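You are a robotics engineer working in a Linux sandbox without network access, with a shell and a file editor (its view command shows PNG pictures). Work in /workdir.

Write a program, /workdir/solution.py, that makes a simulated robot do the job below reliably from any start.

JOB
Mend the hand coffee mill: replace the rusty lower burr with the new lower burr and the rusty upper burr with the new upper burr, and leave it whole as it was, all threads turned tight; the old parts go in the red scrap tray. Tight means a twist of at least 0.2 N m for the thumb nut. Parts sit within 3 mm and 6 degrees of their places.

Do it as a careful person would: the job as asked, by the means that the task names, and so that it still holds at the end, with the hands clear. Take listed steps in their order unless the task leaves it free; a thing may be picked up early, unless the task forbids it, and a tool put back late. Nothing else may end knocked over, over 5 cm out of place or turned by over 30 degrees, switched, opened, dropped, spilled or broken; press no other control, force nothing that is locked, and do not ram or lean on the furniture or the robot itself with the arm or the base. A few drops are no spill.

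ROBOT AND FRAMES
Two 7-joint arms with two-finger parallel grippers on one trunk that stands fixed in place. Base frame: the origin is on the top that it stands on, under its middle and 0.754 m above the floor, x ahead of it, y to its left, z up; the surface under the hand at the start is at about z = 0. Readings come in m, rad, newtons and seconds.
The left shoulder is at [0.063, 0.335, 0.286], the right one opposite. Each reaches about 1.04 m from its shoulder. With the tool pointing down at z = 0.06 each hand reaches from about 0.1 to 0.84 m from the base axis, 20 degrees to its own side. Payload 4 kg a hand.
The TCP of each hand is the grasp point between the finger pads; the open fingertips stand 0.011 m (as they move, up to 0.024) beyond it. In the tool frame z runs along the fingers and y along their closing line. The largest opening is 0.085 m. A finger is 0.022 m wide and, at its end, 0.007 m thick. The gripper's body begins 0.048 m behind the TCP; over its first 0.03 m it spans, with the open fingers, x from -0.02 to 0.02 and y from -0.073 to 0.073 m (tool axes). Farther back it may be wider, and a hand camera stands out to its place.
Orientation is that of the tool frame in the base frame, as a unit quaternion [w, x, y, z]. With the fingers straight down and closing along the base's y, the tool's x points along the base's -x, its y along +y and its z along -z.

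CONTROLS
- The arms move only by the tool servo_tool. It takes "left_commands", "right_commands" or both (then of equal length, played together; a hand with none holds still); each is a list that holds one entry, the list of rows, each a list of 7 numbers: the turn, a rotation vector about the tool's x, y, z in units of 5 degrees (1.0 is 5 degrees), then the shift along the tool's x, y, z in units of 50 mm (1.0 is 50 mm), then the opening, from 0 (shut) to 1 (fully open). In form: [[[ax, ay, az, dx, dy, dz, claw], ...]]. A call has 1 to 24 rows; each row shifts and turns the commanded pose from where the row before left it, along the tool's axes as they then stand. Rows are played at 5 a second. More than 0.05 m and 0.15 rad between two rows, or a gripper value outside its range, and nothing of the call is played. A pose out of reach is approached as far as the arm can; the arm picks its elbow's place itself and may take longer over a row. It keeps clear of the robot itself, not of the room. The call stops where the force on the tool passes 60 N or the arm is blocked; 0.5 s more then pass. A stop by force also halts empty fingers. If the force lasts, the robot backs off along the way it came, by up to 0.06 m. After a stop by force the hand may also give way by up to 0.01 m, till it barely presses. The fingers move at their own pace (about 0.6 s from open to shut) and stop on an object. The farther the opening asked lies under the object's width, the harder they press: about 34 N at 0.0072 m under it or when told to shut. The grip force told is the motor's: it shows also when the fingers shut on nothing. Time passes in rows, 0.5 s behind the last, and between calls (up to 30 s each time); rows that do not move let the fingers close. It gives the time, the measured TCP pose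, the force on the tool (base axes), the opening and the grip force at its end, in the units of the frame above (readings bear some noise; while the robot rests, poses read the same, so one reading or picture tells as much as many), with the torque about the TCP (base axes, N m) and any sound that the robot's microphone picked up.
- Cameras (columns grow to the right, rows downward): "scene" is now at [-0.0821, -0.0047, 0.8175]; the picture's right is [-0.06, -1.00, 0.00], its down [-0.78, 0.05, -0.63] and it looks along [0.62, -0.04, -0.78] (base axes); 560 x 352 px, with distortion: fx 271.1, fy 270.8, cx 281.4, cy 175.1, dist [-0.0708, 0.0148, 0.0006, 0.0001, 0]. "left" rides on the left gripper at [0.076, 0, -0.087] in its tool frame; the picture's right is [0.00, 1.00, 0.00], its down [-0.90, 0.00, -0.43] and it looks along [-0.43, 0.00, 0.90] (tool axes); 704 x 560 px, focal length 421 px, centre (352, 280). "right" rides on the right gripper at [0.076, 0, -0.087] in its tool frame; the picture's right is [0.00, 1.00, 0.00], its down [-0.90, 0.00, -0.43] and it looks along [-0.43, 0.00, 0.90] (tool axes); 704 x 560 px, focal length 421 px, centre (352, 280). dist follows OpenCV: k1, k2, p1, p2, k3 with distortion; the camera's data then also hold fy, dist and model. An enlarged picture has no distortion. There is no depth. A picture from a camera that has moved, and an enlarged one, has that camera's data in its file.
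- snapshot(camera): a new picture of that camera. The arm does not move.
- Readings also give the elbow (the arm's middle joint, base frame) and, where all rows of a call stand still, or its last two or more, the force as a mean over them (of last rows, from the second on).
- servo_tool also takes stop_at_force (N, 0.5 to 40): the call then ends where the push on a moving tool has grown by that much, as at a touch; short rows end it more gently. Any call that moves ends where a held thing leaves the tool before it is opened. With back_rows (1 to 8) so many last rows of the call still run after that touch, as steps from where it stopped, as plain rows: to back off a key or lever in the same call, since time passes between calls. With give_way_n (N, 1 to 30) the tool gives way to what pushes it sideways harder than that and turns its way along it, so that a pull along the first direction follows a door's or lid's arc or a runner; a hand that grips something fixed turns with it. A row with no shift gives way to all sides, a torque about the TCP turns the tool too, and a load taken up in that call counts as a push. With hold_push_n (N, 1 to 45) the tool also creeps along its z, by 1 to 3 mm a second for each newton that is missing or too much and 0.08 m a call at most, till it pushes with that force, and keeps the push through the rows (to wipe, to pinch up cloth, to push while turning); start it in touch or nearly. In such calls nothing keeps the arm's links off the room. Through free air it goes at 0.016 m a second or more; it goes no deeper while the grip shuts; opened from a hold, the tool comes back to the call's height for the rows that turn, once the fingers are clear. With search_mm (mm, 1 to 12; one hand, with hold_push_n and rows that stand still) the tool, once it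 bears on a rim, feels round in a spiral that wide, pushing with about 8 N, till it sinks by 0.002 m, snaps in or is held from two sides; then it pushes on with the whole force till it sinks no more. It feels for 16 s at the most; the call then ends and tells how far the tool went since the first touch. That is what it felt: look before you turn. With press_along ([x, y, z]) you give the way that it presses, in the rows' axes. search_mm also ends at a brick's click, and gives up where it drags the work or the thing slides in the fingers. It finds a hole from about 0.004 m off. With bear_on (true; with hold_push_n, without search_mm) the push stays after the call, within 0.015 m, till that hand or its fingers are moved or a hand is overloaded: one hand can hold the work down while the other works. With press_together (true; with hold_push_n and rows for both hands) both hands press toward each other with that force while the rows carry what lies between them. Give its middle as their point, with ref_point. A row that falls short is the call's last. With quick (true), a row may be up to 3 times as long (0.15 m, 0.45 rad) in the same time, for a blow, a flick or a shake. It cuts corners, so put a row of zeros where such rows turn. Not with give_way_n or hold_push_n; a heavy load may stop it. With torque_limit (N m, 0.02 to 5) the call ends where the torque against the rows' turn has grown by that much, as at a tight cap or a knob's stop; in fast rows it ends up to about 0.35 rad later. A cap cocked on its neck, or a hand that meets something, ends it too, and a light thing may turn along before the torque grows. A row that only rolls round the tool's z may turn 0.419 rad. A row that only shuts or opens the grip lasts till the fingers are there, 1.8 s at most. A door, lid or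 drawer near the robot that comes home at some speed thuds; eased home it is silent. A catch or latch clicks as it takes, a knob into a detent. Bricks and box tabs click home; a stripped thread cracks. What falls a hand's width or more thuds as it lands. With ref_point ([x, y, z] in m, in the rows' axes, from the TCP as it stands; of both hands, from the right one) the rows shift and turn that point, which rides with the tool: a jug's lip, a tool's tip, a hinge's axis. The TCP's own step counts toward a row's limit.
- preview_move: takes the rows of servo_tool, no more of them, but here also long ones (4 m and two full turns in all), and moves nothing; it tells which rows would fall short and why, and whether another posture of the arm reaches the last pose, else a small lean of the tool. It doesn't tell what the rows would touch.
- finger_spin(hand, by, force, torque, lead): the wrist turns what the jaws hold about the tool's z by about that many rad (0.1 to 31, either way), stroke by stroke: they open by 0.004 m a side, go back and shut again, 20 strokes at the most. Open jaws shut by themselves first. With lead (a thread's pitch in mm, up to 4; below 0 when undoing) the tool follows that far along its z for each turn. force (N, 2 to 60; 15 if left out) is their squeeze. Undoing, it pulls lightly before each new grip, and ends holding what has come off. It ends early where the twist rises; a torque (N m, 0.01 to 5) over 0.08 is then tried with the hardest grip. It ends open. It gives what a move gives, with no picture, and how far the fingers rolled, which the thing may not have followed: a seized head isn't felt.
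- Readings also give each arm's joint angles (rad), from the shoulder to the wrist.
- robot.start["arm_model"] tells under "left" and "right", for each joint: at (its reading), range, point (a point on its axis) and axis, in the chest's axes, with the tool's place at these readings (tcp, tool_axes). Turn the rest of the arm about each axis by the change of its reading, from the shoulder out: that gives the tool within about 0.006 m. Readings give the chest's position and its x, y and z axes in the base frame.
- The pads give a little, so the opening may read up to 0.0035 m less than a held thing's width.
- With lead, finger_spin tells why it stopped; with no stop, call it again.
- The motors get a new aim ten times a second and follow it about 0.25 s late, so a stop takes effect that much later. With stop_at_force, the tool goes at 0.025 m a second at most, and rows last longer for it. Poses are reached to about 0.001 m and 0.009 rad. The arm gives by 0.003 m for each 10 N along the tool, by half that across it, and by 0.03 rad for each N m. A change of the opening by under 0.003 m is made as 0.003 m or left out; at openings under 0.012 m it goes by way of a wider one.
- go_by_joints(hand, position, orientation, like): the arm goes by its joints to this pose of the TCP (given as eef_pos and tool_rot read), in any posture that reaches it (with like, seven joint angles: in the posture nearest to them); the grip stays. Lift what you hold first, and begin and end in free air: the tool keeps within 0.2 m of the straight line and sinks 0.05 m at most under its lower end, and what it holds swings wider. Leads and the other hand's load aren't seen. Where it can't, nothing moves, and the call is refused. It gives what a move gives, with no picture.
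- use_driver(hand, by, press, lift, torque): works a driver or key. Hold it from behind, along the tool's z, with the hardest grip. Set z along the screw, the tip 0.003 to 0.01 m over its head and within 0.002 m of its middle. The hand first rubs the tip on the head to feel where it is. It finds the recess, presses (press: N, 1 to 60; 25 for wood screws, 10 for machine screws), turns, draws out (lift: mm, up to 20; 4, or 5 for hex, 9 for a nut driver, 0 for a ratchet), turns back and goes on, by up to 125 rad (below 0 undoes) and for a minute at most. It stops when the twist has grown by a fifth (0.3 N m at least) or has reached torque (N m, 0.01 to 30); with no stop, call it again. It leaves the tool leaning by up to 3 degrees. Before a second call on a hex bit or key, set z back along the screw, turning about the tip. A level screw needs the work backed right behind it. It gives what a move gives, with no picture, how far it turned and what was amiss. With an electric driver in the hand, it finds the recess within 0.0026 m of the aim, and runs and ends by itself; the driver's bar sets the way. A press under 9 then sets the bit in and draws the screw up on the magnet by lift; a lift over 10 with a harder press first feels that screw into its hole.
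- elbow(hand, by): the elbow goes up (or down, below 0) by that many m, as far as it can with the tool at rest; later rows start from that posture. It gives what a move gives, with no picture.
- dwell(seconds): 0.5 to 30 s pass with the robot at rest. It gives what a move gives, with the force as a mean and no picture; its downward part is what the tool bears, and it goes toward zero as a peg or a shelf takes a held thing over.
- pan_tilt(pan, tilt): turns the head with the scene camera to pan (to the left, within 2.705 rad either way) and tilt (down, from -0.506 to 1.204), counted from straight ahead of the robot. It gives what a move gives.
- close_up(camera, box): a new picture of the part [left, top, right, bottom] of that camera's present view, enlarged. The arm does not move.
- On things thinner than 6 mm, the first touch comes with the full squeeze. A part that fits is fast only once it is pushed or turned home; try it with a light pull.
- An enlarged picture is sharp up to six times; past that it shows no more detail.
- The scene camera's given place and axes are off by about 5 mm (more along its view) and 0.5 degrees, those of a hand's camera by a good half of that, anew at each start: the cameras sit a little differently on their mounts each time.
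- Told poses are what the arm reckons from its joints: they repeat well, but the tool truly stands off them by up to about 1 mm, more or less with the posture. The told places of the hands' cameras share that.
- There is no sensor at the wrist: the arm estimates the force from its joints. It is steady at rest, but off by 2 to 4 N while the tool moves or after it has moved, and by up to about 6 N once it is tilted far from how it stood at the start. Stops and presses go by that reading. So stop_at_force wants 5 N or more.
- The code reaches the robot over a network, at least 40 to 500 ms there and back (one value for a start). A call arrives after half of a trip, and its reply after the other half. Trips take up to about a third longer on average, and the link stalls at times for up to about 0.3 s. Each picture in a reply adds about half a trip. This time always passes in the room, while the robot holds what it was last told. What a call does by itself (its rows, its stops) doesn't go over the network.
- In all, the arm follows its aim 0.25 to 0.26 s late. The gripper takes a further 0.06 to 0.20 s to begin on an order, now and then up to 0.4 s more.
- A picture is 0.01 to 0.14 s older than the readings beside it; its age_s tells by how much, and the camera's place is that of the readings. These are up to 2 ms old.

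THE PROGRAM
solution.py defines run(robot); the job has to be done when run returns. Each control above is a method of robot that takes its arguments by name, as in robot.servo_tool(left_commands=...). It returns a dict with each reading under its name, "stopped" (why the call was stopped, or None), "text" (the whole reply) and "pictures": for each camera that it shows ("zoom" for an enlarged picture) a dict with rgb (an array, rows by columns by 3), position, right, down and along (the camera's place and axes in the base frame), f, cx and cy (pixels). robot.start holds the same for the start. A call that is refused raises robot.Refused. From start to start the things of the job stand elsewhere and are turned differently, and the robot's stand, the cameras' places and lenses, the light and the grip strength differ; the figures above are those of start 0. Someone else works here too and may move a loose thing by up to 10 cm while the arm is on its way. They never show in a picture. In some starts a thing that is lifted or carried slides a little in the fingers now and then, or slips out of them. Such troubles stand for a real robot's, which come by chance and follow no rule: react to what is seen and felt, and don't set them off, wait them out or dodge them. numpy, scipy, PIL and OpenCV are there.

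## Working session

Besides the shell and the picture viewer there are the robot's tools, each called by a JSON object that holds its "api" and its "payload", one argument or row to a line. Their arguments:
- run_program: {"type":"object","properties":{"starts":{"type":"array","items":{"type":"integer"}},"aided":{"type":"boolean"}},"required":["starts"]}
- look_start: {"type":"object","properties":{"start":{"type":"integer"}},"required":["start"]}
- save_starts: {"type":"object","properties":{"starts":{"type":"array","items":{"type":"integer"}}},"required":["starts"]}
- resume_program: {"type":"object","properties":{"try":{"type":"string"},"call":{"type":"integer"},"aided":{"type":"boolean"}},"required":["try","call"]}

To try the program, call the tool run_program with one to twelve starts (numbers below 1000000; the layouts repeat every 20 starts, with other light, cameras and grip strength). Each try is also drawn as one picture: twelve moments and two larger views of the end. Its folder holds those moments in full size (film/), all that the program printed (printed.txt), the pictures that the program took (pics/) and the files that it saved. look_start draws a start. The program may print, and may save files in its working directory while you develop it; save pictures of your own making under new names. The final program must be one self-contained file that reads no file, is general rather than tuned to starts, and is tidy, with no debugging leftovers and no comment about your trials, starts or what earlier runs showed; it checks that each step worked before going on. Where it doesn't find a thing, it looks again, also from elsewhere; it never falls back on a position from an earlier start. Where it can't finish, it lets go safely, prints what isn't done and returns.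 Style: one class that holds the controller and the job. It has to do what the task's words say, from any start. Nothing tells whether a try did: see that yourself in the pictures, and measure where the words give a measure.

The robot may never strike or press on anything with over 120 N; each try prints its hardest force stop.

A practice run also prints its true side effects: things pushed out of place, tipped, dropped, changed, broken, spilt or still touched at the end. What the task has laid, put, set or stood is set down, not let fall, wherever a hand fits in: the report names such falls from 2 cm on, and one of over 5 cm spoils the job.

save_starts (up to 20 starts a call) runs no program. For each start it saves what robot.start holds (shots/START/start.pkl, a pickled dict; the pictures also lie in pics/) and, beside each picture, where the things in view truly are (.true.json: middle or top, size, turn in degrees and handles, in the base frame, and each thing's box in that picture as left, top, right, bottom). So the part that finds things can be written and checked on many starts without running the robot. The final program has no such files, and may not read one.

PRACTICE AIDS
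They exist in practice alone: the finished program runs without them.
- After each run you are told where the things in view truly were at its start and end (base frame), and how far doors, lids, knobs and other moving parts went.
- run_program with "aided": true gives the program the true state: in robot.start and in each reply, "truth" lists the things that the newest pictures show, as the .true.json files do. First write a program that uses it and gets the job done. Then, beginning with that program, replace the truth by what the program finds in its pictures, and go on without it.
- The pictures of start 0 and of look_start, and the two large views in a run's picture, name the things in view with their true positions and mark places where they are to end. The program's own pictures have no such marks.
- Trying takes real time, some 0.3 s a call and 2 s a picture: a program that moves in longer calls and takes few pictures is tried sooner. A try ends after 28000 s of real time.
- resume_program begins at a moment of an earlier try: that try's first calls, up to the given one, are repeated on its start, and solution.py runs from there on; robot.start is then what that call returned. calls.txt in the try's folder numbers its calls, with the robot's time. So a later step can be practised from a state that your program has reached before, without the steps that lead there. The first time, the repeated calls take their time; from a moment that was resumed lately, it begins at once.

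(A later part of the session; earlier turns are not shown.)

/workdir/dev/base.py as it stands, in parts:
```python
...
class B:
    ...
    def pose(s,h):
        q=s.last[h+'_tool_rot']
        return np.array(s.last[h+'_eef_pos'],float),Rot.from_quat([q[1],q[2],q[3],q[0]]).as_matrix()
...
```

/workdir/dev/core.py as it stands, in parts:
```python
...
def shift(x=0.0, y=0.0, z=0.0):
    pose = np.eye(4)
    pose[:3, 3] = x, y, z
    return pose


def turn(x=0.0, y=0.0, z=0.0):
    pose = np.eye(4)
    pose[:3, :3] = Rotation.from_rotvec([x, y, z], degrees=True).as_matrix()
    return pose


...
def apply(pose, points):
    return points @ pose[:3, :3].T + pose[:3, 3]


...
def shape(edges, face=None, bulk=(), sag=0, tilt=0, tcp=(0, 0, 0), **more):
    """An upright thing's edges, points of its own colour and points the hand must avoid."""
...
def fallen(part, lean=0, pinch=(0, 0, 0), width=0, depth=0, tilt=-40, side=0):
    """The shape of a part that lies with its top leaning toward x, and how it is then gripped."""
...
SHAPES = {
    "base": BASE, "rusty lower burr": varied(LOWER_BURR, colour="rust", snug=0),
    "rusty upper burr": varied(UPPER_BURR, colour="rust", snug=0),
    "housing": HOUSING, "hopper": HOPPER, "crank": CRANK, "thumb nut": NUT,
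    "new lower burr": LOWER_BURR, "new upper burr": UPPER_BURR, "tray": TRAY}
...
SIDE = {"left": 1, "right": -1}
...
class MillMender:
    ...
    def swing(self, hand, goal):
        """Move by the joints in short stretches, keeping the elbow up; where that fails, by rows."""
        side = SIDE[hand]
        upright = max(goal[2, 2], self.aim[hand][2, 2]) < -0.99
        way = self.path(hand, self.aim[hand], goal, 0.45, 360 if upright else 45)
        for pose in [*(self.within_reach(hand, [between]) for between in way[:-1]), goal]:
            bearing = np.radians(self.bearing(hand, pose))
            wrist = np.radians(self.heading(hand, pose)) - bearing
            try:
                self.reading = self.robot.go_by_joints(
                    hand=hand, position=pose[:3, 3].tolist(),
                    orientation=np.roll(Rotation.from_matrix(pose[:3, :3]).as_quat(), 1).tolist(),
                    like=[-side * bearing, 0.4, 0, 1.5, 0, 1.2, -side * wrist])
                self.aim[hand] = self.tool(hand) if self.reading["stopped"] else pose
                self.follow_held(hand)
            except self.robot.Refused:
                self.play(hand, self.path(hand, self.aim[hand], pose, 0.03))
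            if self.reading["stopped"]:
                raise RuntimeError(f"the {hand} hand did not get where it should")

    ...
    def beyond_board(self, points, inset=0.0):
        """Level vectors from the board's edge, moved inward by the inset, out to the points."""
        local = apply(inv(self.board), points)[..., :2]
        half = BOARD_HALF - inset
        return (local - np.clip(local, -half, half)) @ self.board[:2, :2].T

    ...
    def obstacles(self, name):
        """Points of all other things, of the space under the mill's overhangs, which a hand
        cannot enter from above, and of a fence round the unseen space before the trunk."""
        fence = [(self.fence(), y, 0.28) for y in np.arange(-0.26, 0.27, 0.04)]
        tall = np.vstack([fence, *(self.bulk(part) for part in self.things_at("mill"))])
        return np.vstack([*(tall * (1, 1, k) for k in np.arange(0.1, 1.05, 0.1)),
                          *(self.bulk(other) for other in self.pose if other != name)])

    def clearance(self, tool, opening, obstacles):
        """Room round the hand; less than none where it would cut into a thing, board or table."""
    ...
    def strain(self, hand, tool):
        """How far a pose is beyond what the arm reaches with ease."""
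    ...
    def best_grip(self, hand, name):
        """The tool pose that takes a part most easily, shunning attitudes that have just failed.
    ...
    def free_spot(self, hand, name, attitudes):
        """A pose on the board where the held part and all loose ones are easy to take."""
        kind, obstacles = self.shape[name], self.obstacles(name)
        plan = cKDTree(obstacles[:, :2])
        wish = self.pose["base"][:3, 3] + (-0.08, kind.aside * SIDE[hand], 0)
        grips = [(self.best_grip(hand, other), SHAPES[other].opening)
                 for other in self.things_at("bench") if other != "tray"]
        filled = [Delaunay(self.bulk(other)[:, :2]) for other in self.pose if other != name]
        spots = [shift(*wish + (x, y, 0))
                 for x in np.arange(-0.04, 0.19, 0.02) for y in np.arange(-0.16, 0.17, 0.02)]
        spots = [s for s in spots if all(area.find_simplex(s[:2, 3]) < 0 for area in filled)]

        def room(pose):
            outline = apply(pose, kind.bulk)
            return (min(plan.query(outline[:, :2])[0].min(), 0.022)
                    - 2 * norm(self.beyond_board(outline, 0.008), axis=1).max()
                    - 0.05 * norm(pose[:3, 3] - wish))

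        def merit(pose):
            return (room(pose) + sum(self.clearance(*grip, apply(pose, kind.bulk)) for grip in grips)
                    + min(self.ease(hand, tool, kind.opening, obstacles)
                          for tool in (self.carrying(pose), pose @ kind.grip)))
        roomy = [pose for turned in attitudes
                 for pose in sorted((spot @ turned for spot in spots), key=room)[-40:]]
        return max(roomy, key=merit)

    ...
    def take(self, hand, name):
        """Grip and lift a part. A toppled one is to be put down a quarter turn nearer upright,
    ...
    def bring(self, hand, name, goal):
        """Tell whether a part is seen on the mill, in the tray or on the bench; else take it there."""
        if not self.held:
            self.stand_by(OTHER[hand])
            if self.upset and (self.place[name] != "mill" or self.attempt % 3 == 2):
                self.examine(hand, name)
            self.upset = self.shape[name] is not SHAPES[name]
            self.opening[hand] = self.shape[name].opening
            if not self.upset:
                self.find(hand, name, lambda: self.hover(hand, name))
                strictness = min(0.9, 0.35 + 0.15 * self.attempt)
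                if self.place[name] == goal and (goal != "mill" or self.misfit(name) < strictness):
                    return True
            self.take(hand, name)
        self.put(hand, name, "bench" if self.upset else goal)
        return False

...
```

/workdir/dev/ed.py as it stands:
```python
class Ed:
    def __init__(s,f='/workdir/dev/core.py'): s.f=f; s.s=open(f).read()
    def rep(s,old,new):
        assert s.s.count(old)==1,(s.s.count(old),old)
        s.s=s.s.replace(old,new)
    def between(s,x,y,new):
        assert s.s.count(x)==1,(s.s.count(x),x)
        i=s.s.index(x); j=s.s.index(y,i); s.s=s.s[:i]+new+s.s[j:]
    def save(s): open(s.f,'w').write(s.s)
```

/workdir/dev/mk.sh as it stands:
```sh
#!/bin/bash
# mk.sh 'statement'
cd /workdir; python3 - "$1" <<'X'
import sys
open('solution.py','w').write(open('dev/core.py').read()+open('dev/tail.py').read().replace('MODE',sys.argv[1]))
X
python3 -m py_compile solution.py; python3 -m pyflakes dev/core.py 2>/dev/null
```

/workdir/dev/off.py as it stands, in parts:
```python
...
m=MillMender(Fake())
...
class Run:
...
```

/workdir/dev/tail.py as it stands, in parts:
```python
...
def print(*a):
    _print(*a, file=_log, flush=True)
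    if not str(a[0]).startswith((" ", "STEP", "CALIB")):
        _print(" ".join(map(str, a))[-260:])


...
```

```bash
cd /workdir/dev; cat > t3.py <<'X'
from off import *
R=Run('023_start8')
k=sorted(x for x in R.states if x!='lies')[1]
vars(m).update(pickle.loads(R.states[k])); m.mishap_tools=[]
rng=np.random.default_rng(1)
ax=m.pose['base'][:3,3]
for name,hand in (("thumb nut","right"),("crank","right"),("hopper","left"),("housing","left"),("new lower burr","right")):
    part=SHAPES[name]
    for rest in ((),*part.rests):
        kind=fallen(part,*rest) if rest else part
        m.shape[name]=kind; m.place[name]='bench'; out=[]; t=time.time()
        while len(out)<40:
            p=shift(*ax+(rng.uniform(-.11,.11),SIDE[hand]*rng.uniform(0,.2),0))@turn(z=rng.uniform(0,360))
            loc=apply(inv(m.pose['base'])@p,kind.bulk)
            if np.abs(loc[:,:2]).max(1).min()<0.075: continue
            m.pose[name]=p
            g=m.best_grip(hand,name); ob=m.obstacles(name)
            out.append((m.clearance(g,kind.opening,ob),m.strain(hand,g),np.abs(loc[:,:2]).max(1).min()-0.075))
        out=np.array(out)*1000
        bad=out[(out[:,0]<1)|(out[:,1]>5)]
        print(name,kind.lean,len(bad),'%.2fs'%((time.time()-t)/40),bad.round().astype(int).tolist())
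    m.shape[name]=part; m.pose[name]=shift(2,2,0)
X
python3 t3.py
```

```text
thumb nut 0 1 0.54s [[1, 0, 4]]
thumb nut 90 17 0.03s [[0, 0, 2], [-6, 0, 13], [-19, 0, 9], [-13, 0, 0], [-6, 0, 31], [-17, 0, 0], [-3, 0, 7], [-4, 0, 33], [-1, 0, 21], [15, 11, 17], [-4, 0, 11], [-14, 0, 5], [-3, 0, 108], [-3, 0, 11], [-15, 0, 6], [-2, 0, 8], [-12, 0, 9]]
thumb nut 180 5 0.51s [[-4, 0, 0], [-8, 0, 16], [-6, 0, 15], [-2, 0, 2], [-7, 0, 19]]
crank 0 11 0.03s [[-11, 0, 11], [-1, 0, 102], [-13, 0, 16], [-11, 0, 16], [-11, 0, 16], [-5, 0, 16], [-13, 0, 12], [-8, 0, 18], [-19, 0, 6], [1, 0, 7], [-2, 0, 1]]
crank 80 3 0.02s [[4, 6, 7], [-6, 0, 5], [-3, 0, 70]]
crank 80 10 0.03s [[-2, 0, 67], [-3, 0, 6], [-3, 0, 62], [-2, 0, 9], [12, 9, 53], [-13, 0, 4], [-5, 0, 59], [-2, 0, 46], [1, 0, 12], [-10, 0, 1]]
crank 160 5 0.02s [[-1, 3, 22], [-9, 0, 6], [-5, 0, 14], [-15, 0, 5], [-11, 0, 15]]
hopper 0 0 0.27s []
hopper 54 5 0.01s [[-13, 0, 1], [-1, 0, 25], [0, 0, 22], [15, 11, 63], [15, 10, 29]]
hopper 180 0 0.26s []
housing 0 0 0.23s []
housing 90 3 0.02s [[15, 7, 72], [-1, 0, 5], [-5, 0, 19]]
housing 180 0 0.25s []
new lower burr 0 0 0.28s []
new lower burr 90 3 0.02s [[-2, 0, 19], [-15, 0, 3], [-4, 0, 20]]
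new lower burr 180 0 0.29s []
```

```bash
cd /workdir; dev/mk.sh 'del STEPS[4:8]; m.drops=[("thumb nut","bench"),("thumb nut","mill")]; m.sector={"right":(2.8,5.2)}; m.reach=(0.012,0.034); m.mend()'
```

```text
(no output)
```

{"api": "run_program", "payload": {
  "starts": [1,8,9,10,12,58],
  "aided": true
}}

```text
start 1: the program ran to its end; ended at 1877 s after 764 calls; force stops 0; side effects: none; picture: runs/024_start1/film.png
truly, at the start (base frame, m): new lower burr middle [0.674, -0.278, 0.013], turned -77.0 degrees; new upper burr middle [0.595, -0.3, 0.023], turned 90.0 degrees; burr housing middle [0.555, -0.03, 0.139], turned 90.0 degrees; bean hopper middle [0.555, -0.03, 0.191], turned 90.0 degrees; mill crank middle [0.555, 0.014, 0.246], turned 90.0 degrees; thumb nut middle [0.555, -0.03, 0.247], turned 90.0 degrees; mill scrap top [0.595, 0.225, 0.016], turned 90.0 degrees; coffee mill leaflet middle [0.225, -0.03, 0.133], turned 90.0 degrees; coffee mill base middle [0.558, -0.03, 0.131], turned 90.0 degrees; oak work board middle [0.53, -0.03, 0.006], turned 90.0 degrees
truly, at the end (base frame, m): new lower burr middle [0.674, -0.278, 0.013], turned -77.0 degrees; new upper burr middle [0.595, -0.3, 0.023], turned 90.0 degrees; burr housing middle [0.555, -0.029, 0.139], turned 89.0 degrees; bean hopper middle [0.556, -0.03, 0.191], turned 87.0 degrees; mill crank middle [0.555, 0.013, 0.246], turned 90.0 degrees; thumb nut middle [0.555, -0.03, 0.247], turned 1.0 degrees; mill scrap top [0.595, 0.225, 0.016], turned 90.0 degrees; red scrap tray middle [0.595, 0.225, 0.025], turned 90.0 degrees; icing tip middle [0.18, -0.33, 0.019], turned 99.0 degrees
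DROPPED thumb nut bench 30 267  TRUE [0.555, -0.051, 0.199] [0.178, 0.219] yaw -33.0 tilt 131
Mishap: rig drop.
NUT 1 91 -88  TRUE [0.555, -0.051, 0.199] [0.178, 0.219] yaw -33.0 tilt 131
NUT 0 116 -89  TRUE [0.555, -0.051, 0.199] [0.178, 0.219] yaw -33.0 tilt 131
NUT 1 139 None  TRUE [0.486, -0.118, 0.026] [0.007, 0.046] yaw 163.0 tilt 90
LIES [143] thumb nut True 90 [ 486.3 -117.3   11.3] lean 0.8 yaw -106.8 [(0.74, 90, -107), (0.37, 180, 0), (0.47, 0, 0)] cpu 2 TRUE [0.486, -0.118, 0.026] [0.007, 0.046] yaw 163.0 tilt 90
LIES [172] thumb nut True 0 [ 596.6 -159.7   11.4] lean 2.0 yaw -0.0 [(0.49, 90, -111), (0.46, 180, 0), (0.76, 0, 0)] cpu 2 TRUE [0.596, -0.16, 0.021] [0.012, 0.03] yaw 16.0 tilt 0
DROPPED thumb nut mill 20 240  TRUE [0.547, -0.045, 0.193] [0.175, 0.211] yaw 146.0 tilt 130
Mishap: rig drop.
NUT 1 334 -118  TRUE [0.547, -0.045, 0.193] [0.175, 0.211] yaw 146.0 tilt 130
NUT 0 359 -118  TRUE [0.547, -0.045, 0.193] [0.175, 0.211] yaw 146.0 tilt 131
NUT 1 381 None  TRUE [0.468, -0.112, 0.027] [0.01, 0.045] yaw -37.0 tilt 143
LIES [385] thumb nut True 0 [ 469.7 -112.1   16.8] lean 6.6 yaw -0.1 [(0.46, 90, -153), (0.4, 180, 0), (0.57, 0, 0)] cpu 2 TRUE [0.468, -0.112, 0.027] [0.01, 0.045] yaw -37.0 tilt 143
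Mishap: the fingers did not close on the thumb nut.
NUT 1 526 15  TRUE [0.565, -0.02, 0.19] [0.17, 0.21] yaw 134.0 tilt 90
NUT 0 551 44  TRUE [0.565, -0.02, 0.19] [0.17, 0.21] yaw 134.0 tilt 90
NUT 1 572 None  TRUE [0.469, -0.145, 0.026] [0.008, 0.044] yaw -20.0 tilt 90
LIES [576] thumb nut True 90 [ 470.1 -145.5   11.7] lean 0.7 yaw 70.3 [(0.7, 90, 70), (0.33, 180, 0), (0.37, 0, 0)] cpu 2 TRUE [0.469, -0.145, 0.026] [0.008, 0.044] yaw -20.0 tilt 90
LIES [607] thumb nut True 90 [ 555.  -220.1   11.9] lean 1.0 yaw -155.0 [(0.75, 90, -155), (0.37, 180, 0), (0.42, 0, 0)] cpu 2 TRUE [0.555, -0.22, 0.026] [0.008, 0.044] yaw 115.0 tilt 90
LIES [640] thumb nut True 0 [ 576.6 -220.9   11.4] lean 2.2 yaw -0.0 [(0.45, 90, -13), (0.45, 180, 0), (0.79, 0, 0)] cpu 2 TRUE [0.576, -0.221, 0.021] [0.012, 0.03] yaw -43.0 tilt 0
TWIST 0.3 False ['fingers rolled: 1.501'] gap 2.93 [-7.0, 91.0]
TWIST 0.3 True ['fingers rolled: 0.035', 'stopped: the twist at the wrist rose to the torque asked for'] gap 0.48 [0.0, 90.0]
TWIST 0.4 True ['fingers rolled: 0.017', 'stopped: the twist at the wrist rose to the torque asked for'] gap 0.48 [1.0, 90.0]
The mill is mended.

start 8: the program ran to its end; ended at 1515 s after 622 calls; force stops 0; side effects: none; picture: runs/024_start8/film.png
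truly, at the start (base frame, m): new lower burr middle [0.511, -0.216, 0.019], turned 111.0 degrees; new upper burr middle [0.595, -0.25, 0.023], turned 90.0 degrees; burr housing middle [0.555, 0.02, 0.139], turned 90.0 degrees; bean hopper middle [0.555, 0.02, 0.191], turned 90.0 degrees; mill crank middle [0.555, 0.064, 0.246], turned 90.0 degrees; thumb nut middle [0.555, 0.02, 0.247], turned 90.0 degrees; mill scrap top [0.595, 0.275, 0.016], turned 90.0 degrees; coffee mill leaflet middle [0.225, 0.02, 0.133], turned 90.0 degrees; coffee mill base middle [0.558, 0.02, 0.131], turned 90.0 degrees; red scrap tray middle [0.595, 0.275, 0.025], turned 90.0 degrees; oak work board middle [0.53, 0.02, 0.006], turned 90.0 degrees
truly, at the end (base frame, m): new lower burr middle [0.511, -0.216, 0.019], turned 111.0 degrees; new upper burr middle [0.595, -0.25, 0.023], turned 90.0 degrees; burr housing middle [0.554, 0.019, 0.139], turned 89.0 degrees; bean hopper middle [0.555, 0.019, 0.191], turned 89.0 degrees; mill crank middle [0.554, 0.063, 0.246], turned 91.0 degrees; thumb nut middle [0.555, 0.02, 0.247], turned -10.0 degrees; mill scrap top [0.595, 0.275, 0.016], turned 90.0 degrees; red scrap tray middle [0.595, 0.275, 0.025], turned 90.0 degrees; icing tip middle [0.18, -0.28, 0.019], turned 99.0 degrees
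DROPPED thumb nut bench 19 251  TRUE [0.542, 0.006, 0.198] [0.183, 0.214] yaw 135.0 tilt 22
Mishap: rig drop.
NUT 1 91 -132  TRUE [0.542, 0.006, 0.198] [0.183, 0.214] yaw 135.0 tilt 22
NUT 0 116 -132  TRUE [0.542, 0.006, 0.198] [0.183, 0.214] yaw 135.0 tilt 22
Mishap: the fingers did not close on the thumb nut.
NUT 1 126 -125  TRUE [0.546, 0.009, 0.189] [0.174, 0.203] yaw 145.0 tilt 90
NUT 2 147 None  TRUE [0.475, -0.089, 0.026] [0.011, 0.041] yaw -18.0 tilt 90
LIES [151] thumb nut True 90 [474.3 -90.1  12.4] lean 1.7 yaw -107.7 [(0.72, 90, -108), (0.4, 180, 0), (0.51, 0, 0)] cpu 2 TRUE [0.475, -0.089, 0.026] [0.011, 0.041] yaw -18.0 tilt 90
LIES [181] thumb nut True 0 [ 515.9 -111.9   12.6] lean 4.6 yaw 0.0 [(0.53, 90, -99), (0.43, 180, 0), (0.74, 0, 0)] cpu 2 TRUE [0.515, -0.112, 0.021] [0.012, 0.03] yaw 122.0 tilt 0
DROPPED thumb nut mill 20 231  TRUE [0.548, 0.008, 0.194] [0.177, 0.212] yaw -32.0 tilt 90
Mishap: rig drop.
NUT 1 335 -121  TRUE [0.548, 0.008, 0.194] [0.177, 0.212] yaw -32.0 tilt 90
NUT 0 360 -120  TRUE [0.548, 0.008, 0.194] [0.177, 0.212] yaw -32.0 tilt 90
NUT 1 383 None  TRUE [0.469, -0.082, 0.026] [0.006, 0.046] yaw 158.0 tilt 90
LIES [387] thumb nut True 90 [468.6 -82.5  12.1] lean 0.6 yaw 68.0 [(0.74, 90, 68), (0.38, 0, 0), (0.42, 180, 0)] cpu 2 TRUE [0.469, -0.082, 0.026] [0.006, 0.046] yaw 158.0 tilt 90
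LIES [412] thumb nut True 90 [ 475.3 -152.6   11.6] lean 1.6 yaw -65.8 [(0.71, 90, -66), (0.42, 180, 0), (0.46, 0, 0)] cpu 2 TRUE [0.475, -0.152, 0.026] [0.006, 0.046] yaw 24.0 tilt 90
LIES [441] thumb nut True 0 [ 515.8 -111.7   12.5] lean 5.1 yaw 0.0 [(0.52, 90, -123), (0.41, 180, 0), (0.73, 0, 0)] cpu 2 TRUE [0.515, -0.111, 0.021] [0.012, 0.03] yaw 169.0 tilt 0
TWIST 0.3 True ['fingers rolled: 0.017', 'stopped: the twist at the wrist rose to the torque asked for'] gap 0.15 [-6.0, 91.0]
TWIST 0.4 True ['fingers rolled: 0.017', 'stopped: the twist at the wrist rose to the torque asked for'] gap 0.15 [-10.0, 91.0]
The mill is mended.

start 9: the program ran to its end; ended at 1316 s after 579 calls; force stops 0; side effects: none; picture: runs/024_start9/film.png
truly, at the start (base frame, m): new lower burr middle [0.618, -0.226, 0.019], turned -94.0 degrees; new upper burr middle [0.595, -0.3, 0.023], turned 90.0 degrees; burr housing middle [0.555, -0.03, 0.139], turned 90.0 degrees; bean hopper middle [0.555, -0.03, 0.191], turned 90.0 degrees; mill crank middle [0.555, 0.014, 0.246], turned 90.0 degrees; thumb nut middle [0.555, -0.03, 0.247], turned 90.0 degrees; mill scrap top [0.595, 0.225, 0.016], turned 90.0 degrees; coffee mill leaflet middle [0.225, -0.03, 0.133], turned 90.0 degrees; coffee mill base middle [0.558, -0.03, 0.131], turned 90.0 degrees; oak work board middle [0.53, -0.03, 0.006], turned 90.0 degrees
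truly, at the end (base frame, m): new lower burr middle [0.618, -0.226, 0.019], turned -94.0 degrees; new upper burr middle [0.595, -0.3, 0.023], turned 90.0 degrees; burr housing middle [0.555, -0.03, 0.139], turned 90.0 degrees; bean hopper middle [0.554, -0.029, 0.191], turned 88.0 degrees; mill crank middle [0.554, 0.013, 0.246], turned 90.0 degrees; thumb nut middle [0.555, -0.03, 0.247], turned -96.0 degrees; mill scrap top [0.595, 0.225, 0.016], turned 90.0 degrees; red scrap tray middle [0.595, 0.225, 0.025], turned 90.0 degrees; icing tip middle [0.18, -0.33, 0.019], turned 99.0 degrees
DROPPED thumb nut bench 30 266  TRUE [0.555, -0.044, 0.191] [0.171, 0.211] yaw -2.0 tilt 90
Mishap: rig drop.
NUT 1 91 -91  TRUE [0.555, -0.044, 0.191] [0.171, 0.211] yaw -2.0 tilt 90
Mishap: the crank slipped out of the fingers.
LIES [111] crank True 80 [ 500.7 -288.5   20.2] lean 4.7 yaw 1.2 [(0.43, 0, -1), (0.56, 80, 1), (0.41, 160, -77)] cpu 5 TRUE [0.501, -0.289, 0.025] [0.005, 0.044] yaw 90.0 tilt 76
LIES [139] crank True 0 [ 494.1 -333.7   14. ] lean 2.1 yaw -46.9 [(0.62, 0, -47), (0.35, 80, 43), (0.42, 160, 134)] cpu 7 TRUE [0.464, -0.302, 0.033] [0.009, 0.057] yaw 133.0 tilt 2
NUT 0 151 -92  TRUE [0.555, -0.044, 0.191] [0.171, 0.211] yaw -2.0 tilt 90
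NUT 1 173 None  TRUE [0.475, -0.132, 0.026] [0.007, 0.046] yaw 160.0 tilt 90
LIES [177] thumb nut True 90 [ 474.2 -131.6   14. ] lean 1.2 yaw -110.6 [(0.74, 90, -110), (0.39, 180, 0), (0.49, 0, 0)] cpu 2 TRUE [0.475, -0.132, 0.026] [0.007, 0.046] yaw 160.0 tilt 90
LIES [205] thumb nut True 90 [ 473.  -157.    11.1] lean 2.0 yaw -65.4 [(0.65, 90, -65), (0.38, 180, 0), (0.42, 0, 0)] cpu 2 TRUE [0.473, -0.158, 0.026] [0.006, 0.046] yaw -155.0 tilt 90
LIES [236] thumb nut True 0 [ 473.2 -179.4   11.5] lean 1.4 yaw 0.0 [(0.47, 90, -109), (0.36, 180, 0), (0.58, 0, 0)] cpu 2 TRUE [0.475, -0.18, 0.021] [0.012, 0.03] yaw 122.0 tilt 0
Mishap: the fingers did not close on the thumb nut.
NUT 1 363 None  TRUE [0.546, -0.173, 0.021] [0.012, 0.03] yaw 122.0 tilt 0
LIES [367] thumb nut True 0 [ 545.5 -172.4   13.5] lean 3.9 yaw -0.2 [(0.37, 180, 0), (0.5, 90, -125), (0.61, 0, 0)] cpu 2 TRUE [0.546, -0.173, 0.021] [0.012, 0.03] yaw 122.0 tilt 0
DROPPED thumb nut mill 15 259  TRUE [0.551, -0.047, 0.196] [0.177, 0.215] yaw 55.0 tilt 49
Mishap: rig drop.
NUT 2 385 -102  TRUE [0.551, -0.047, 0.196] [0.177, 0.215] yaw 55.0 tilt 49
NUT 0 410 -103  TRUE [0.551, -0.047, 0.196] [0.177, 0.215] yaw 55.0 tilt 49
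NUT 1 432 None  TRUE [0.462, -0.133, 0.021] [0.012, 0.03] yaw -115.0 tilt 0
LIES [436] thumb nut True 0 [ 461.4 -133.9   17.6] lean 2.0 yaw 0.0 [(0.45, 90, -108), (0.37, 180, 0), (0.6, 0, 0)] cpu 2 TRUE [0.462, -0.133, 0.021] [0.012, 0.03] yaw -115.0 tilt 0
TWIST 0.3 False ['fingers rolled: 1.501'] gap 4.19 [-95.0, 91.0]
TWIST 0.3 True ['fingers rolled: 0.017', 'stopped: the twist at the wrist rose to the torque asked for'] gap 0.39 [-96.0, 90.0]
TWIST 0.4 True ['fingers rolled: 0.017', 'stopped: the twist at the wrist rose to the torque asked for'] gap 0.39 [-96.0, 90.0]
The mill is mended.

start 10: the program ran to its end; ended at 1382 s after 589 calls; force stops 0; side effects: none; picture: runs/024_start10/film.png
truly, at the start (base frame, m): new lower burr middle [0.557, -0.223, 0.019], turned -89.0 degrees; new upper burr middle [0.595, -0.3, 0.023], turned 90.0 degrees; burr housing middle [0.555, -0.03, 0.139], turned 90.0 degrees; bean hopper middle [0.555, -0.03, 0.191], turned 90.0 degrees; mill crank middle [0.555, 0.014, 0.246], turned 90.0 degrees; thumb nut middle [0.555, -0.03, 0.247], turned 90.0 degrees; rusty upper burr middle [0.555, -0.03, 0.14], turned 90.0 degrees; mill scrap top [0.595, 0.225, 0.016], turned 90.0 degrees; coffee mill leaflet middle [0.225, -0.03, 0.133], turned 90.0 degrees
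truly, at the end (base frame, m): new lower burr middle [0.557, -0.223, 0.019], turned -89.0 degrees; new upper burr middle [0.595, -0.3, 0.023], turned 90.0 degrees; burr housing middle [0.555, -0.031, 0.139], turned 85.0 degrees; bean hopper middle [0.555, -0.032, 0.191], turned 84.0 degrees; mill crank middle [0.554, 0.013, 0.246], turned 91.0 degrees; thumb nut middle [0.555, -0.03, 0.247], turned -133.0 degrees; mill scrap top [0.595, 0.225, 0.016], turned 90.0 degrees; red scrap tray middle [0.595, 0.225, 0.025], turned 90.0 degrees; icing tip middle [0.18, -0.33, 0.019], turned 99.0 degrees
DROPPED thumb nut bench 13 244  TRUE [0.545, -0.045, 0.193] [0.175, 0.212] yaw -96.0 tilt 141
Mishap: rig drop.
NUT 1 96 -123  TRUE [0.545, -0.045, 0.193] [0.175, 0.212] yaw -96.0 tilt 141
NUT 0 121 -124  TRUE [0.545, -0.045, 0.193] [0.174, 0.212] yaw -96.0 tilt 140
NUT 1 143 None  TRUE [0.468, -0.108, 0.028] [0.009, 0.047] yaw 99.0 tilt 140
LIES [147] thumb nut True 0 [ 468.9 -110.2   18. ] lean 5.7 yaw -0.0 [(0.47, 90, -67), (0.38, 180, 0), (0.65, 0, 0)] cpu 2 TRUE [0.468, -0.108, 0.028] [0.009, 0.047] yaw 99.0 tilt 140
DROPPED thumb nut mill 13 218  TRUE [0.545, -0.044, 0.192] [0.175, 0.209] yaw -36.0 tilt 131
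Mishap: rig drop.
NUT 1 283 -125  TRUE [0.545, -0.044, 0.192] [0.175, 0.209] yaw -36.0 tilt 131
NUT 0 308 -127  TRUE [0.545, -0.044, 0.192] [0.175, 0.209] yaw -36.0 tilt 131
NUT 1 330 None  TRUE [0.483, -0.119, 0.021] [0.012, 0.03] yaw 166.0 tilt 180
LIES [334] thumb nut True 180 [ 483.1 -121.    12.7] lean 0.7 yaw 0.0 [(0.47, 90, -103), (0.73, 180, 0), (0.78, 0, 0)] cpu 2 TRUE [0.483, -0.119, 0.021] [0.012, 0.03] yaw 166.0 tilt 180
LIES [364] thumb nut True 90 [ 494.7 -201.8   12.3] lean 0.6 yaw 114.4 [(0.75, 90, 114), (0.36, 180, 0), (0.39, 0, 0)] cpu 2 TRUE [0.495, -0.2, 0.026] [0.011, 0.041] yaw 25.0 tilt 90
Mishap: the thumb nut slipped out of the fingers.
NUT 2 380 None  TRUE [0.508, -0.176, 0.026] [0.009, 0.044] yaw -46.0 tilt 90
LIES [384] thumb nut True 90 [ 507.5 -178.4   13.4] lean 0.5 yaw 44.1 [(0.71, 90, 44), (0.36, 180, 0), (0.45, 0, 0)] cpu 2 TRUE [0.508, -0.176, 0.026] [0.009, 0.044] yaw -46.0 tilt 90
LIES [412] thumb nut True 90 [ 454.9 -141.8   13.2] lean 2.0 yaw -109.8 [(0.76, 90, -110), (0.41, 180, 0), (0.43, 0, 0)] cpu 2 TRUE [0.455, -0.139, 0.026] [0.008, 0.044] yaw 160.0 tilt 90
LIES [442] thumb nut True 0 [ 516.2 -162.9   13.3] lean 2.8 yaw 0.0 [(0.51, 90, -110), (0.45, 180, 0), (0.82, 0, 0)] cpu 2 TRUE [0.516, -0.161, 0.021] [0.012, 0.03] yaw 48.0 tilt 0
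Mishap: the crank slipped out of the fingers.
LIES [515] crank True 0 [ 454.2 -315.2   13.3] lean 2.1 yaw -89.7 [(0.67, 0, -90), (0.45, 80, -90), (0.45, 160, 90)] cpu 5 TRUE [0.454, -0.269, 0.033] [0.009, 0.057] yaw 90.0 tilt 2
TWIST 0.3 True ['fingers rolled: 0.017', 'stopped: the twist at the wrist rose to the torque asked for'] gap 0.13 [-132.0, 91.0]
TWIST 0.4 True ['fingers rolled: 0.017', 'stopped: the twist at the wrist rose to the torque asked for'] gap 0.13 [-133.0, 91.0]
The mill is mended.

start 12: the program ran to its end; ended at 1209 s after 532 calls; force stops 0; side effects: none; picture: runs/024_start12/film.png
truly, at the start (base frame, m): new lower burr middle [0.622, -0.18, 0.013], turned 97.0 degrees; new upper burr middle [0.545, -0.25, 0.023], turned 90.0 degrees; burr housing middle [0.505, 0.02, 0.139], turned 90.0 degrees; bean hopper middle [0.505, 0.02, 0.191], turned 90.0 degrees; mill crank middle [0.505, 0.064, 0.246], turned 90.0 degrees; thumb nut middle [0.505, 0.02, 0.247], turned 90.0 degrees; rusty upper burr middle [0.505, 0.02, 0.14], turned 90.0 degrees; mill scrap top [0.545, 0.275, 0.016], turned 90.0 degrees; coffee mill leaflet middle [0.175, 0.02, 0.133], turned 90.0 degrees; coffee mill base middle [0.508, 0.02, 0.131], turned 90.0 degrees; red scrap tray middle [0.545, 0.275, 0.025], turned 90.0 degrees; oak work board middle [0.48, 0.02, 0.006], turned 90.0 degrees
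truly, at the end (base frame, m): new lower burr middle [0.623, -0.18, 0.013], turned 97.0 degrees; new upper burr middle [0.545, -0.25, 0.023], turned 90.0 degrees; burr housing middle [0.505, 0.02, 0.139], turned 90.0 degrees; bean hopper middle [0.505, 0.02, 0.191], turned 91.0 degrees; mill crank middle [0.503, 0.063, 0.246], turned 93.0 degrees; thumb nut middle [0.505, 0.02, 0.247], turned -10.0 degrees; mill scrap top [0.545, 0.275, 0.016], turned 90.0 degrees; red scrap tray middle [0.545, 0.275, 0.025], turned 90.0 degrees
DROPPED thumb nut bench 20 266  TRUE [0.511, 0.002, 0.195] [0.183, 0.207] yaw -68.0 tilt 10
Mishap: rig drop.
NUT 1 91 -71  TRUE [0.511, 0.002, 0.195] [0.183, 0.207] yaw -68.0 tilt 10
NUT 0 116 -70  TRUE [0.511, 0.002, 0.195] [0.183, 0.207] yaw -68.0 tilt 10
NUT 1 139 None  TRUE [0.435, -0.069, 0.023] [0.01, 0.036] yaw 71.0 tilt 17
LIES [143] thumb nut True 0 [433.8 -67.8  13.4] lean 4.7 yaw 0.0 [(0.49, 90, -104), (0.39, 180, 0), (0.62, 0, 0)] cpu 2 TRUE [0.435, -0.069, 0.023] [0.01, 0.036] yaw 71.0 tilt 17
DROPPED thumb nut mill 30 288  TRUE [0.509, 0.002, 0.198] [0.176, 0.22] yaw 174.0 tilt 115
Mishap: rig drop.
NUT 1 298 -77  TRUE [0.509, 0.002, 0.198] [0.176, 0.22] yaw 174.0 tilt 115
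NUT 0 323 -77  TRUE [0.509, 0.002, 0.198] [0.176, 0.22] yaw 174.0 tilt 115
NUT 1 345 None  TRUE [0.427, -0.069, 0.026] [0.006, 0.045] yaw -24.0 tilt 87
LIES [349] thumb nut True 90 [425.7 -69.1   9.5] lean 1.1 yaw -118.6 [(0.64, 90, -119), (0.37, 180, 0), (0.43, 0, 0)] cpu 2 TRUE [0.427, -0.069, 0.026] [0.006, 0.045] yaw -24.0 tilt 87
LIES [376] thumb nut True 90 [442.7 -91.3  12.1] lean 1.8 yaw -111.4 [(0.7, 90, -112), (0.42, 180, 0), (0.48, 0, 0)] cpu 2 TRUE [0.444, -0.091, 0.026] [0.007, 0.045] yaw -21.0 tilt 90
LIES [409] thumb nut True 0 [ 484.2 -149.1   12.4] lean 3.1 yaw -0.0 [(0.49, 90, -103), (0.41, 180, 0), (0.77, 0, 0)] cpu 2 TRUE [0.486, -0.149, 0.021] [0.012, 0.03] yaw -51.0 tilt 0
TWIST 0.3 True ['fingers rolled: 0.017', 'stopped: the twist at the wrist rose to the torque asked for'] gap 0.15 [-6.0, 93.0]
TWIST 0.4 True ['fingers rolled: 0.017', 'stopped: the twist at the wrist rose to the torque asked for'] gap 0.15 [-10.0, 93.0]
The mill is mended.

start 58: the program ran to its end; ended at 1397 s after 601 calls; force stops 0; side effects: none; picture: runs/024_start58/film.png
truly, at the start (base frame, m): new lower burr middle [0.512, -0.332, 0.015], turned 160.0 degrees; new upper burr middle [0.545, -0.25, 0.023], turned 90.0 degrees; burr housing middle [0.505, 0.02, 0.139], turned 90.0 degrees; bean hopper middle [0.505, 0.02, 0.191], turned 90.0 degrees; mill crank middle [0.505, 0.064, 0.246], turned 90.0 degrees; thumb nut middle [0.505, 0.02, 0.247], turned 90.0 degrees; rusty upper burr middle [0.505, 0.02, 0.14], turned 90.0 degrees; mill scrap top [0.545, 0.275, 0.016], turned 90.0 degrees; coffee mill leaflet middle [0.175, 0.02, 0.133], turned 90.0 degrees
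truly, at the end (base frame, m): new lower burr middle [0.512, -0.332, 0.015], turned 160.0 degrees; new upper burr middle [0.545, -0.25, 0.023], turned 90.0 degrees; burr housing middle [0.505, 0.022, 0.139], turned 89.0 degrees; bean hopper middle [0.506, 0.022, 0.191], turned 88.0 degrees; mill crank middle [0.505, 0.064, 0.246], turned 90.0 degrees; thumb nut middle [0.505, 0.02, 0.247], turned 105.0 degrees; mill scrap top [0.545, 0.275, 0.016], turned 90.0 degrees; red scrap tray middle [0.545, 0.275, 0.025], turned 90.0 degrees
humb nut bench 26 190  TRUE [0.491, 0.021, 0.19] [0.173, 0.207] yaw 86.0 tilt 90
Mishap: rig drop.
NUT 1 91 -173  TRUE [0.491, 0.021, 0.19] [0.173, 0.207] yaw 86.0 tilt 90
NUT 0 116 177  TRUE [0.491, 0.021, 0.19] [0.173, 0.207] yaw 86.0 tilt 90
NUT 1 138 None  TRUE [0.431, -0.084, 0.026] [0.011, 0.041] yaw 160.0 tilt 90
LIES [142] thumb nut True 90 [430.8 -83.8  11.3] lean 0.3 yaw -110.4 [(0.62, 90, -110), (0.38, 180, 0), (0.51, 0, 0)] cpu 2 TRUE [0.431, -0.084, 0.026] [0.011, 0.041] yaw 160.0 tilt 90
Mishap: the thumb nut slipped out of the fingers.
NUT 1 164 None  TRUE [0.522, -0.196, 0.026] [0.01, 0.042] yaw 127.0 tilt 90
LIES [168] thumb nut True 90 [ 522.  -196.1   11.9] lean 0.5 yaw 36.9 [(0.67, 90, 37), (0.35, 180, 0), (0.37, 0, 0)] cpu 2 TRUE [0.522, -0.196, 0.026] [0.01, 0.042] yaw 127.0 tilt 90
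LIES [194] thumb nut True 0 [ 484.9 -148.6   10.1] lean 2.8 yaw -0.0 [(0.49, 90, -114), (0.37, 180, 0), (0.62, 0, 0)] cpu 2 TRUE [0.485, -0.15, 0.021] [0.012, 0.03] yaw 168.0 tilt 0
Mishap: the crank slipped out of the fingers.
LIES [311] crank True 0 [ 424.6 -261.1   13.3] lean 1.8 yaw -89.7 [(0.57, 0, -90), (0.38, 80, -180), (0.44, 160, -150)] cpu 6 TRUE [0.425, -0.216, 0.033] [0.009, 0.057] yaw 90.0 tilt 2
DROPPED thumb nut mill 31 286  TRUE [0.509, 0.0, 0.199] [0.178, 0.219] yaw -139.0 tilt 133
Mishap: rig drop.
NUT 1 349 -81  TRUE [0.509, 0.0, 0.199] [0.178, 0.219] yaw -139.0 tilt 133
NUT 0 374 -82  TRUE [0.509, 0.0, 0.199] [0.178, 0.219] yaw -139.0 tilt 134
NUT 1 396 None  TRUE [0.469, -0.076, 0.026] [0.01, 0.042] yaw 158.0 tilt 90
LIES [400] thumb nut True 90 [468.5 -76.1  10.3] lean 3.7 yaw -112.9 [(0.64, 90, -113), (0.37, 180, 0), (0.49, 0, 0)] cpu 2 TRUE [0.469, -0.076, 0.026] [0.01, 0.042] yaw 158.0 tilt 90
LIES [433] thumb nut True 0 [ 486.1 -149.5   11.4] lean 4.3 yaw -0.1 [(0.48, 90, -109), (0.4, 180, 0), (0.72, 0, 0)] cpu 2 TRUE [0.486, -0.15, 0.021] [0.012, 0.03] yaw 63.0 tilt 0
Mishap: the crank slipped out of the fingers.
LIES [523] crank True 0 [ 424.9 -260.8   14. ] lean 1.8 yaw -89.2 [(0.54, 0, -89), (0.49, 80, -125), (0.45, 160, -106)] cpu 5 TRUE [0.425, -0.216, 0.033] [0.009, 0.057] yaw 91.0 tilt 2
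TWIST 0.3 False ['fingers rolled: 1.501'] gap 2.35 [-65.0, 91.0]
TWIST 0.3 True ['fingers rolled: 0.017', 'stopped: the twist at the wrist rose to the torque asked for'] gap 0.46 [109.0, 90.0]
TWIST 0.4 True ['fingers rolled: 0.017', 'stopped: the twist at the wrist rose to the torque asked for'] gap 0.46 [105.0, 90.0]
The mill is mended.
```

```bash
cd /workdir; grep -E "STEP|MISFIT|Mishap|TURNED|CALIB" runs/024_start12/log.txt | tail -32 | cut -c1-200; echo; grep -E "STEP|MISFIT|Mishap|TURNED|CALIB|FIT.* (housing|base|crank) sup 0.[5-9]" runs/024_start58/log.txt | cut -c1-220 | grep -v "crank sup" | tail -50
```

```text
STEP bring ('right', 'thumb nut', 'bench') call 139 cpu 17
STEP bring ('right', 'thumb nut', 'bench') call 152 cpu 20
STEP bring ('right', 'crank', 'bench') call 154 cpu 21
STEP bring ('left', 'hopper', 'bench') call 158 cpu 21
STEP bring ('left', 'housing', 'bench') call 181 cpu 25
STEP bring ('left', 'housing', 'mill') call 203 cpu 28
 MISFIT housing 0.59 axis [504.8  20.4  12. ] lean 0.0 yaw -0.3
 MISFIT housing 0.15 axis [504.9  20.2  12. ] lean 0.0 yaw -0.3
STEP bring ('left', 'hopper', 'mill') call 241 cpu 29
 MISFIT hopper 0.49 axis [504.9  20.2  12. ] lean 0.0 yaw -0.3
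STEP bring ('right', 'crank', 'mill') call 261 cpu 30
 MISFIT crank 0.21 axis [504.9  20.5  12. ] lean 0.0 yaw -0.3
STEP bring ('right', 'thumb nut', 'mill') call 283 cpu 31
Mishap: rig drop.
STEP bring ('right', 'crank', 'bench') call 298 cpu 34
STEP fish_out ('right',) call 317 cpu 39
STEP bring ('right', 'thumb nut', 'bench') call 345 cpu 43
STEP bring ('left', 'hopper', 'bench') call 415 cpu 59
STEP bring ('left', 'housing', 'mill') call 435 cpu 61
 MISFIT housing 0.23 axis [504.9  20.6  12. ] lean 0.0 yaw -0.3
STEP bring ('left', 'hopper', 'mill') call 439 cpu 62
 MISFIT hopper 0.28 axis [504.9  20.6  12. ] lean 0.0 yaw -0.3
STEP bring ('right', 'crank', 'mill') call 459 cpu 63
 MISFIT crank 0.48 axis [504.8  20.3  12. ] lean 0.0 yaw -0.3
STEP bring ('right', 'thumb nut', 'mill') call 481 cpu 64
 MISFIT thumb nut 0.12 axis [504.8  20.5  12. ] lean 0.0 yaw -0.3
STEP fasten ('right', 'thumb nut') call 499 cpu 66
 MISFIT thumb nut 0.12 axis [504.9  20.6  12. ] lean 0.0 yaw -0.3
 TURNED board [504.3  20.7 224. ] lean 0.0 yaw -87.5 [(0.76, -87), (0.76, -88), (0.75, -87), (0.75, -88), (0.36, 179)]
 MISFIT hopper 0.19 axis [504.9  20.6  12. ] lean 0.0 yaw -0.3
 MISFIT crank 0.63 axis [504.9  20.6  12. ] lean 0.0 yaw -0.3
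STEP withdraw () call 531 cpu 68

STEP bring ('right', 'crank', 'bench') call 91 cpu 11
STEP fish_out ('right',) call 110 cpu 16
STEP bring ('right', 'thumb nut', 'bench') call 138 cpu 20
Mishap: the thumb nut slipped out of the fingers.
STEP bring ('right', 'thumb nut', 'bench') call 200 cpu 35
STEP bring ('right', 'crank', 'bench') call 202 cpu 35
STEP bring ('left', 'hopper', 'bench') call 206 cpu 35
STEP bring ('left', 'housing', 'bench') call 229 cpu 38
 FIT [233] housing sup 0.80 col 0.46 [502.5  20.5 103.4] lean 0.1 yaw -0.0 moved [-2.2 -1.  -0.6] TRUE [0.504, 0.02, 0.139] [0.104, 0.174] yaw 90.0 tilt 0
 FIT [244] housing sup 0.82 col 0.89 [424.9 440.3 274.9] lean 0.2 yaw -90.1 moved [-0.2  0.1 -0.7] TRUE [0.426, 0.44, 0.311] [0.275, 0.346] yaw 90.0 tilt 0
 FIT [251] housing sup 0.81 col 0.88 [424.9 302.1  11.1] lean 0.1 yaw -90.1 moved [ 0.2 -0.2 -0.9] TRUE [0.426, 0.302, 0.047] [0.012, 0.082] yaw 90.0 tilt 0
STEP bring ('left', 'housing', 'mill') call 251 cpu 40
 FIT [253] housing sup 0.82 col 0.88 [425.1 302.2  11.4] lean 0.1 yaw -90.1 moved [ 0.2  0.1 -0.6] TRUE [0.426, 0.302, 0.047] [0.012, 0.082] yaw 90.0 tilt 0
 FIT [260] base sup 0.56 col 0.21 [504.6  21.5  11.2] lean 0.0 yaw -0.5 moved [-0.1 -0.1 -0.8] TRUE [0.508, 0.02, 0.131] [0.012, 0.25] yaw 90.0 tilt 0
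 FIT [261] housing sup 0.82 col 0.89 [504.  161.6 275.2] lean 0.5 yaw -89.9 moved [-0.2  0.2  0.7] TRUE [0.505, 0.161, 0.311] [0.276, 0.346] yaw 90.0 tilt 0
 FIT [270] housing sup 0.77 col 0.42 [505.2  21.3 103.3] lean 0.1 yaw -90.0 moved [ 0.5 -0.3 -0.7] TRUE [0.506, 0.021, 0.139] [0.104, 0.174] yaw 90.0 tilt 0
 MISFIT housing 0.2 axis [504.7  21.5  12. ] lean 0.0 yaw -0.5
STEP bring ('left', 'hopper', 'mill') call 270 cpu 41
 FIT [281] housing sup 0.80 col 0.36 [507.1  20.7 104. ] lean 0.1 yaw -90.0 moved [ 1.9 -0.5 -0. ] TRUE [0.506, 0.021, 0.139] [0.104, 0.174] yaw 90.0 tilt 0
 MISFIT hopper 0.23 axis [504.7  21.5  12. ] lean 0.0 yaw -0.5
STEP bring ('right', 'crank', 'mill') call 290 cpu 43
Mishap: the crank slipped out of the fingers.
 MISFIT crank 0.23 axis [504.6  21.4  12. ] lean 0.0 yaw -0.5
STEP bring ('right', 'thumb nut', 'mill') call 334 cpu 52
Mishap: rig drop.
STEP bring ('right', 'crank', 'bench') call 349 cpu 53
STEP fish_out ('right',) call 368 cpu 57
STEP bring ('right', 'thumb nut', 'bench') call 396 cpu 61
STEP bring ('left', 'hopper', 'bench') call 439 cpu 70
STEP bring ('left', 'housing', 'mill') call 459 cpu 73
 FIT [463] housing sup 0.78 col 0.48 [505.5  20.4 103.2] lean 0.1 yaw -90.0 moved [-1.6 -0.2 -0.8] TRUE [0.506, 0.02, 0.139] [0.104, 0.174] yaw 89.0 tilt 0
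 MISFIT housing 0.47 axis [504.6  21.4  12. ] lean 0.0 yaw -0.5
 FIT [472] base sup 0.55 col 0.20 [504.7  21.7  11. ] lean 0.0 yaw -0.5 moved [ 0.1  0.3 -1. ] TRUE [0.508, 0.02, 0.131] [0.012, 0.25] yaw 90.0 tilt 0
 FIT [473] housing sup 0.81 col 0.89 [504.4 160.8 274.6] lean 0.5 yaw -89.9 moved [-0.1 -0.5 -0.8] TRUE [0.505, 0.16, 0.31] [0.275, 0.345] yaw 90.0 tilt 0
 FIT [482] housing sup 0.78 col 0.45 [504.2  22.2 103.2] lean 0.1 yaw -89.9 moved [-0.5  0.7 -0.8] TRUE [0.505, 0.022, 0.139] [0.104, 0.174] yaw 89.0 tilt 0
 MISFIT housing 0.27 axis [504.6  21.5  12. ] lean 0.0 yaw -0.5
STEP bring ('left', 'hopper', 'mill') call 482 cpu 73
 FIT [493] housing sup 0.81 col 0.38 [505.7  22.4 103.6] lean 0.0 yaw -89.9 moved [ 1.5  0.2 -0.4] TRUE [0.505, 0.022, 0.139] [0.104, 0.174] yaw 89.0 tilt 0
 MISFIT hopper 0.42 axis [504.6  21.5  12. ] lean 0.0 yaw -0.5
STEP bring ('right', 'crank', 'mill') call 502 cpu 74
Mishap: the crank slipped out of the fingers.
 MISFIT crank 0.32 axis [504.4  21.5  12. ] lean 0.0 yaw -0.5
STEP bring ('right', 'thumb nut', 'mill') call 546 cpu 83
 MISFIT thumb nut 0.13 axis [504.4  21.1  12. ] lean 0.0 yaw -0.5
STEP fasten ('right', 'thumb nut') call 564 cpu 85
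 MISFIT thumb nut 0.07 axis [504.4  21.2  12. ] lean 0.0 yaw -0.5
 TURNED board [504.   21.7 224. ] lean 0.0 yaw -89.9 [(0.76, -90), (0.74, -90), (0.73, -90), (0.42, -87), (0.39, 180)]
 MISFIT hopper 0.3 axis [504.4  21.2  12. ] lean 0.0 yaw -0.5
 MISFIT crank 0.1 axis [504.4  21.2  12. ] lean 0.0 yaw -0.5
STEP withdraw () call 600 cpu 87
```

```bash
cd /workdir/dev; cat > e.py <<'X'
from ed import Ed
e=Ed()
e.rep('''        """A pose on the board where the held part and all loose ones are easy to take."""
        kind, obstacles = self.shape[name], self.obstacles(name)
''','''        """A pose on the board where the held part and all loose ones are easy to take.

        A part that may topple or roll when it is let go gets more room.
        """
        kind, obstacles = self.shape[name], self.obstacles(name)
        gap, inset = (0.05, 0.02) if self.upset else (0.022, 0.008)
''')
e.rep('''[0].min(), 0.022)''','''[0].min(), gap)''')
e.rep('''self.beyond_board(outline, 0.008)''','''self.beyond_board(outline, inset)''')
e.rep('''            return (room(pose) + sum(self.clearance(*grip, apply(pose, kind.bulk)) for grip in grips)
''','''            outline = apply(pose, kind.bulk)
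            return (room(pose) + sum(self.clearance(*grip, outline) for grip in grips)
''')
e.rep('''"""Move by the joints in short stretches, keeping the elbow up; where that fails, by rows."""''','''"""Move by the joints in short stretches with the elbow up; where that fails, by rows."""''')
e.rep('''"""Tell whether a part is seen on the mill, in the tray or on the bench; else take it there."""''','''"""Tell whether a part is seen at its goal (mill, tray or bench); else take it there."""''')
e.save()
X
python3 e.py; awk 'length>100{print FILENAME": "FNR": "length}' core.py; cd ..; dev/mk.sh 'm.mend()'
```

```text
(no output)
```

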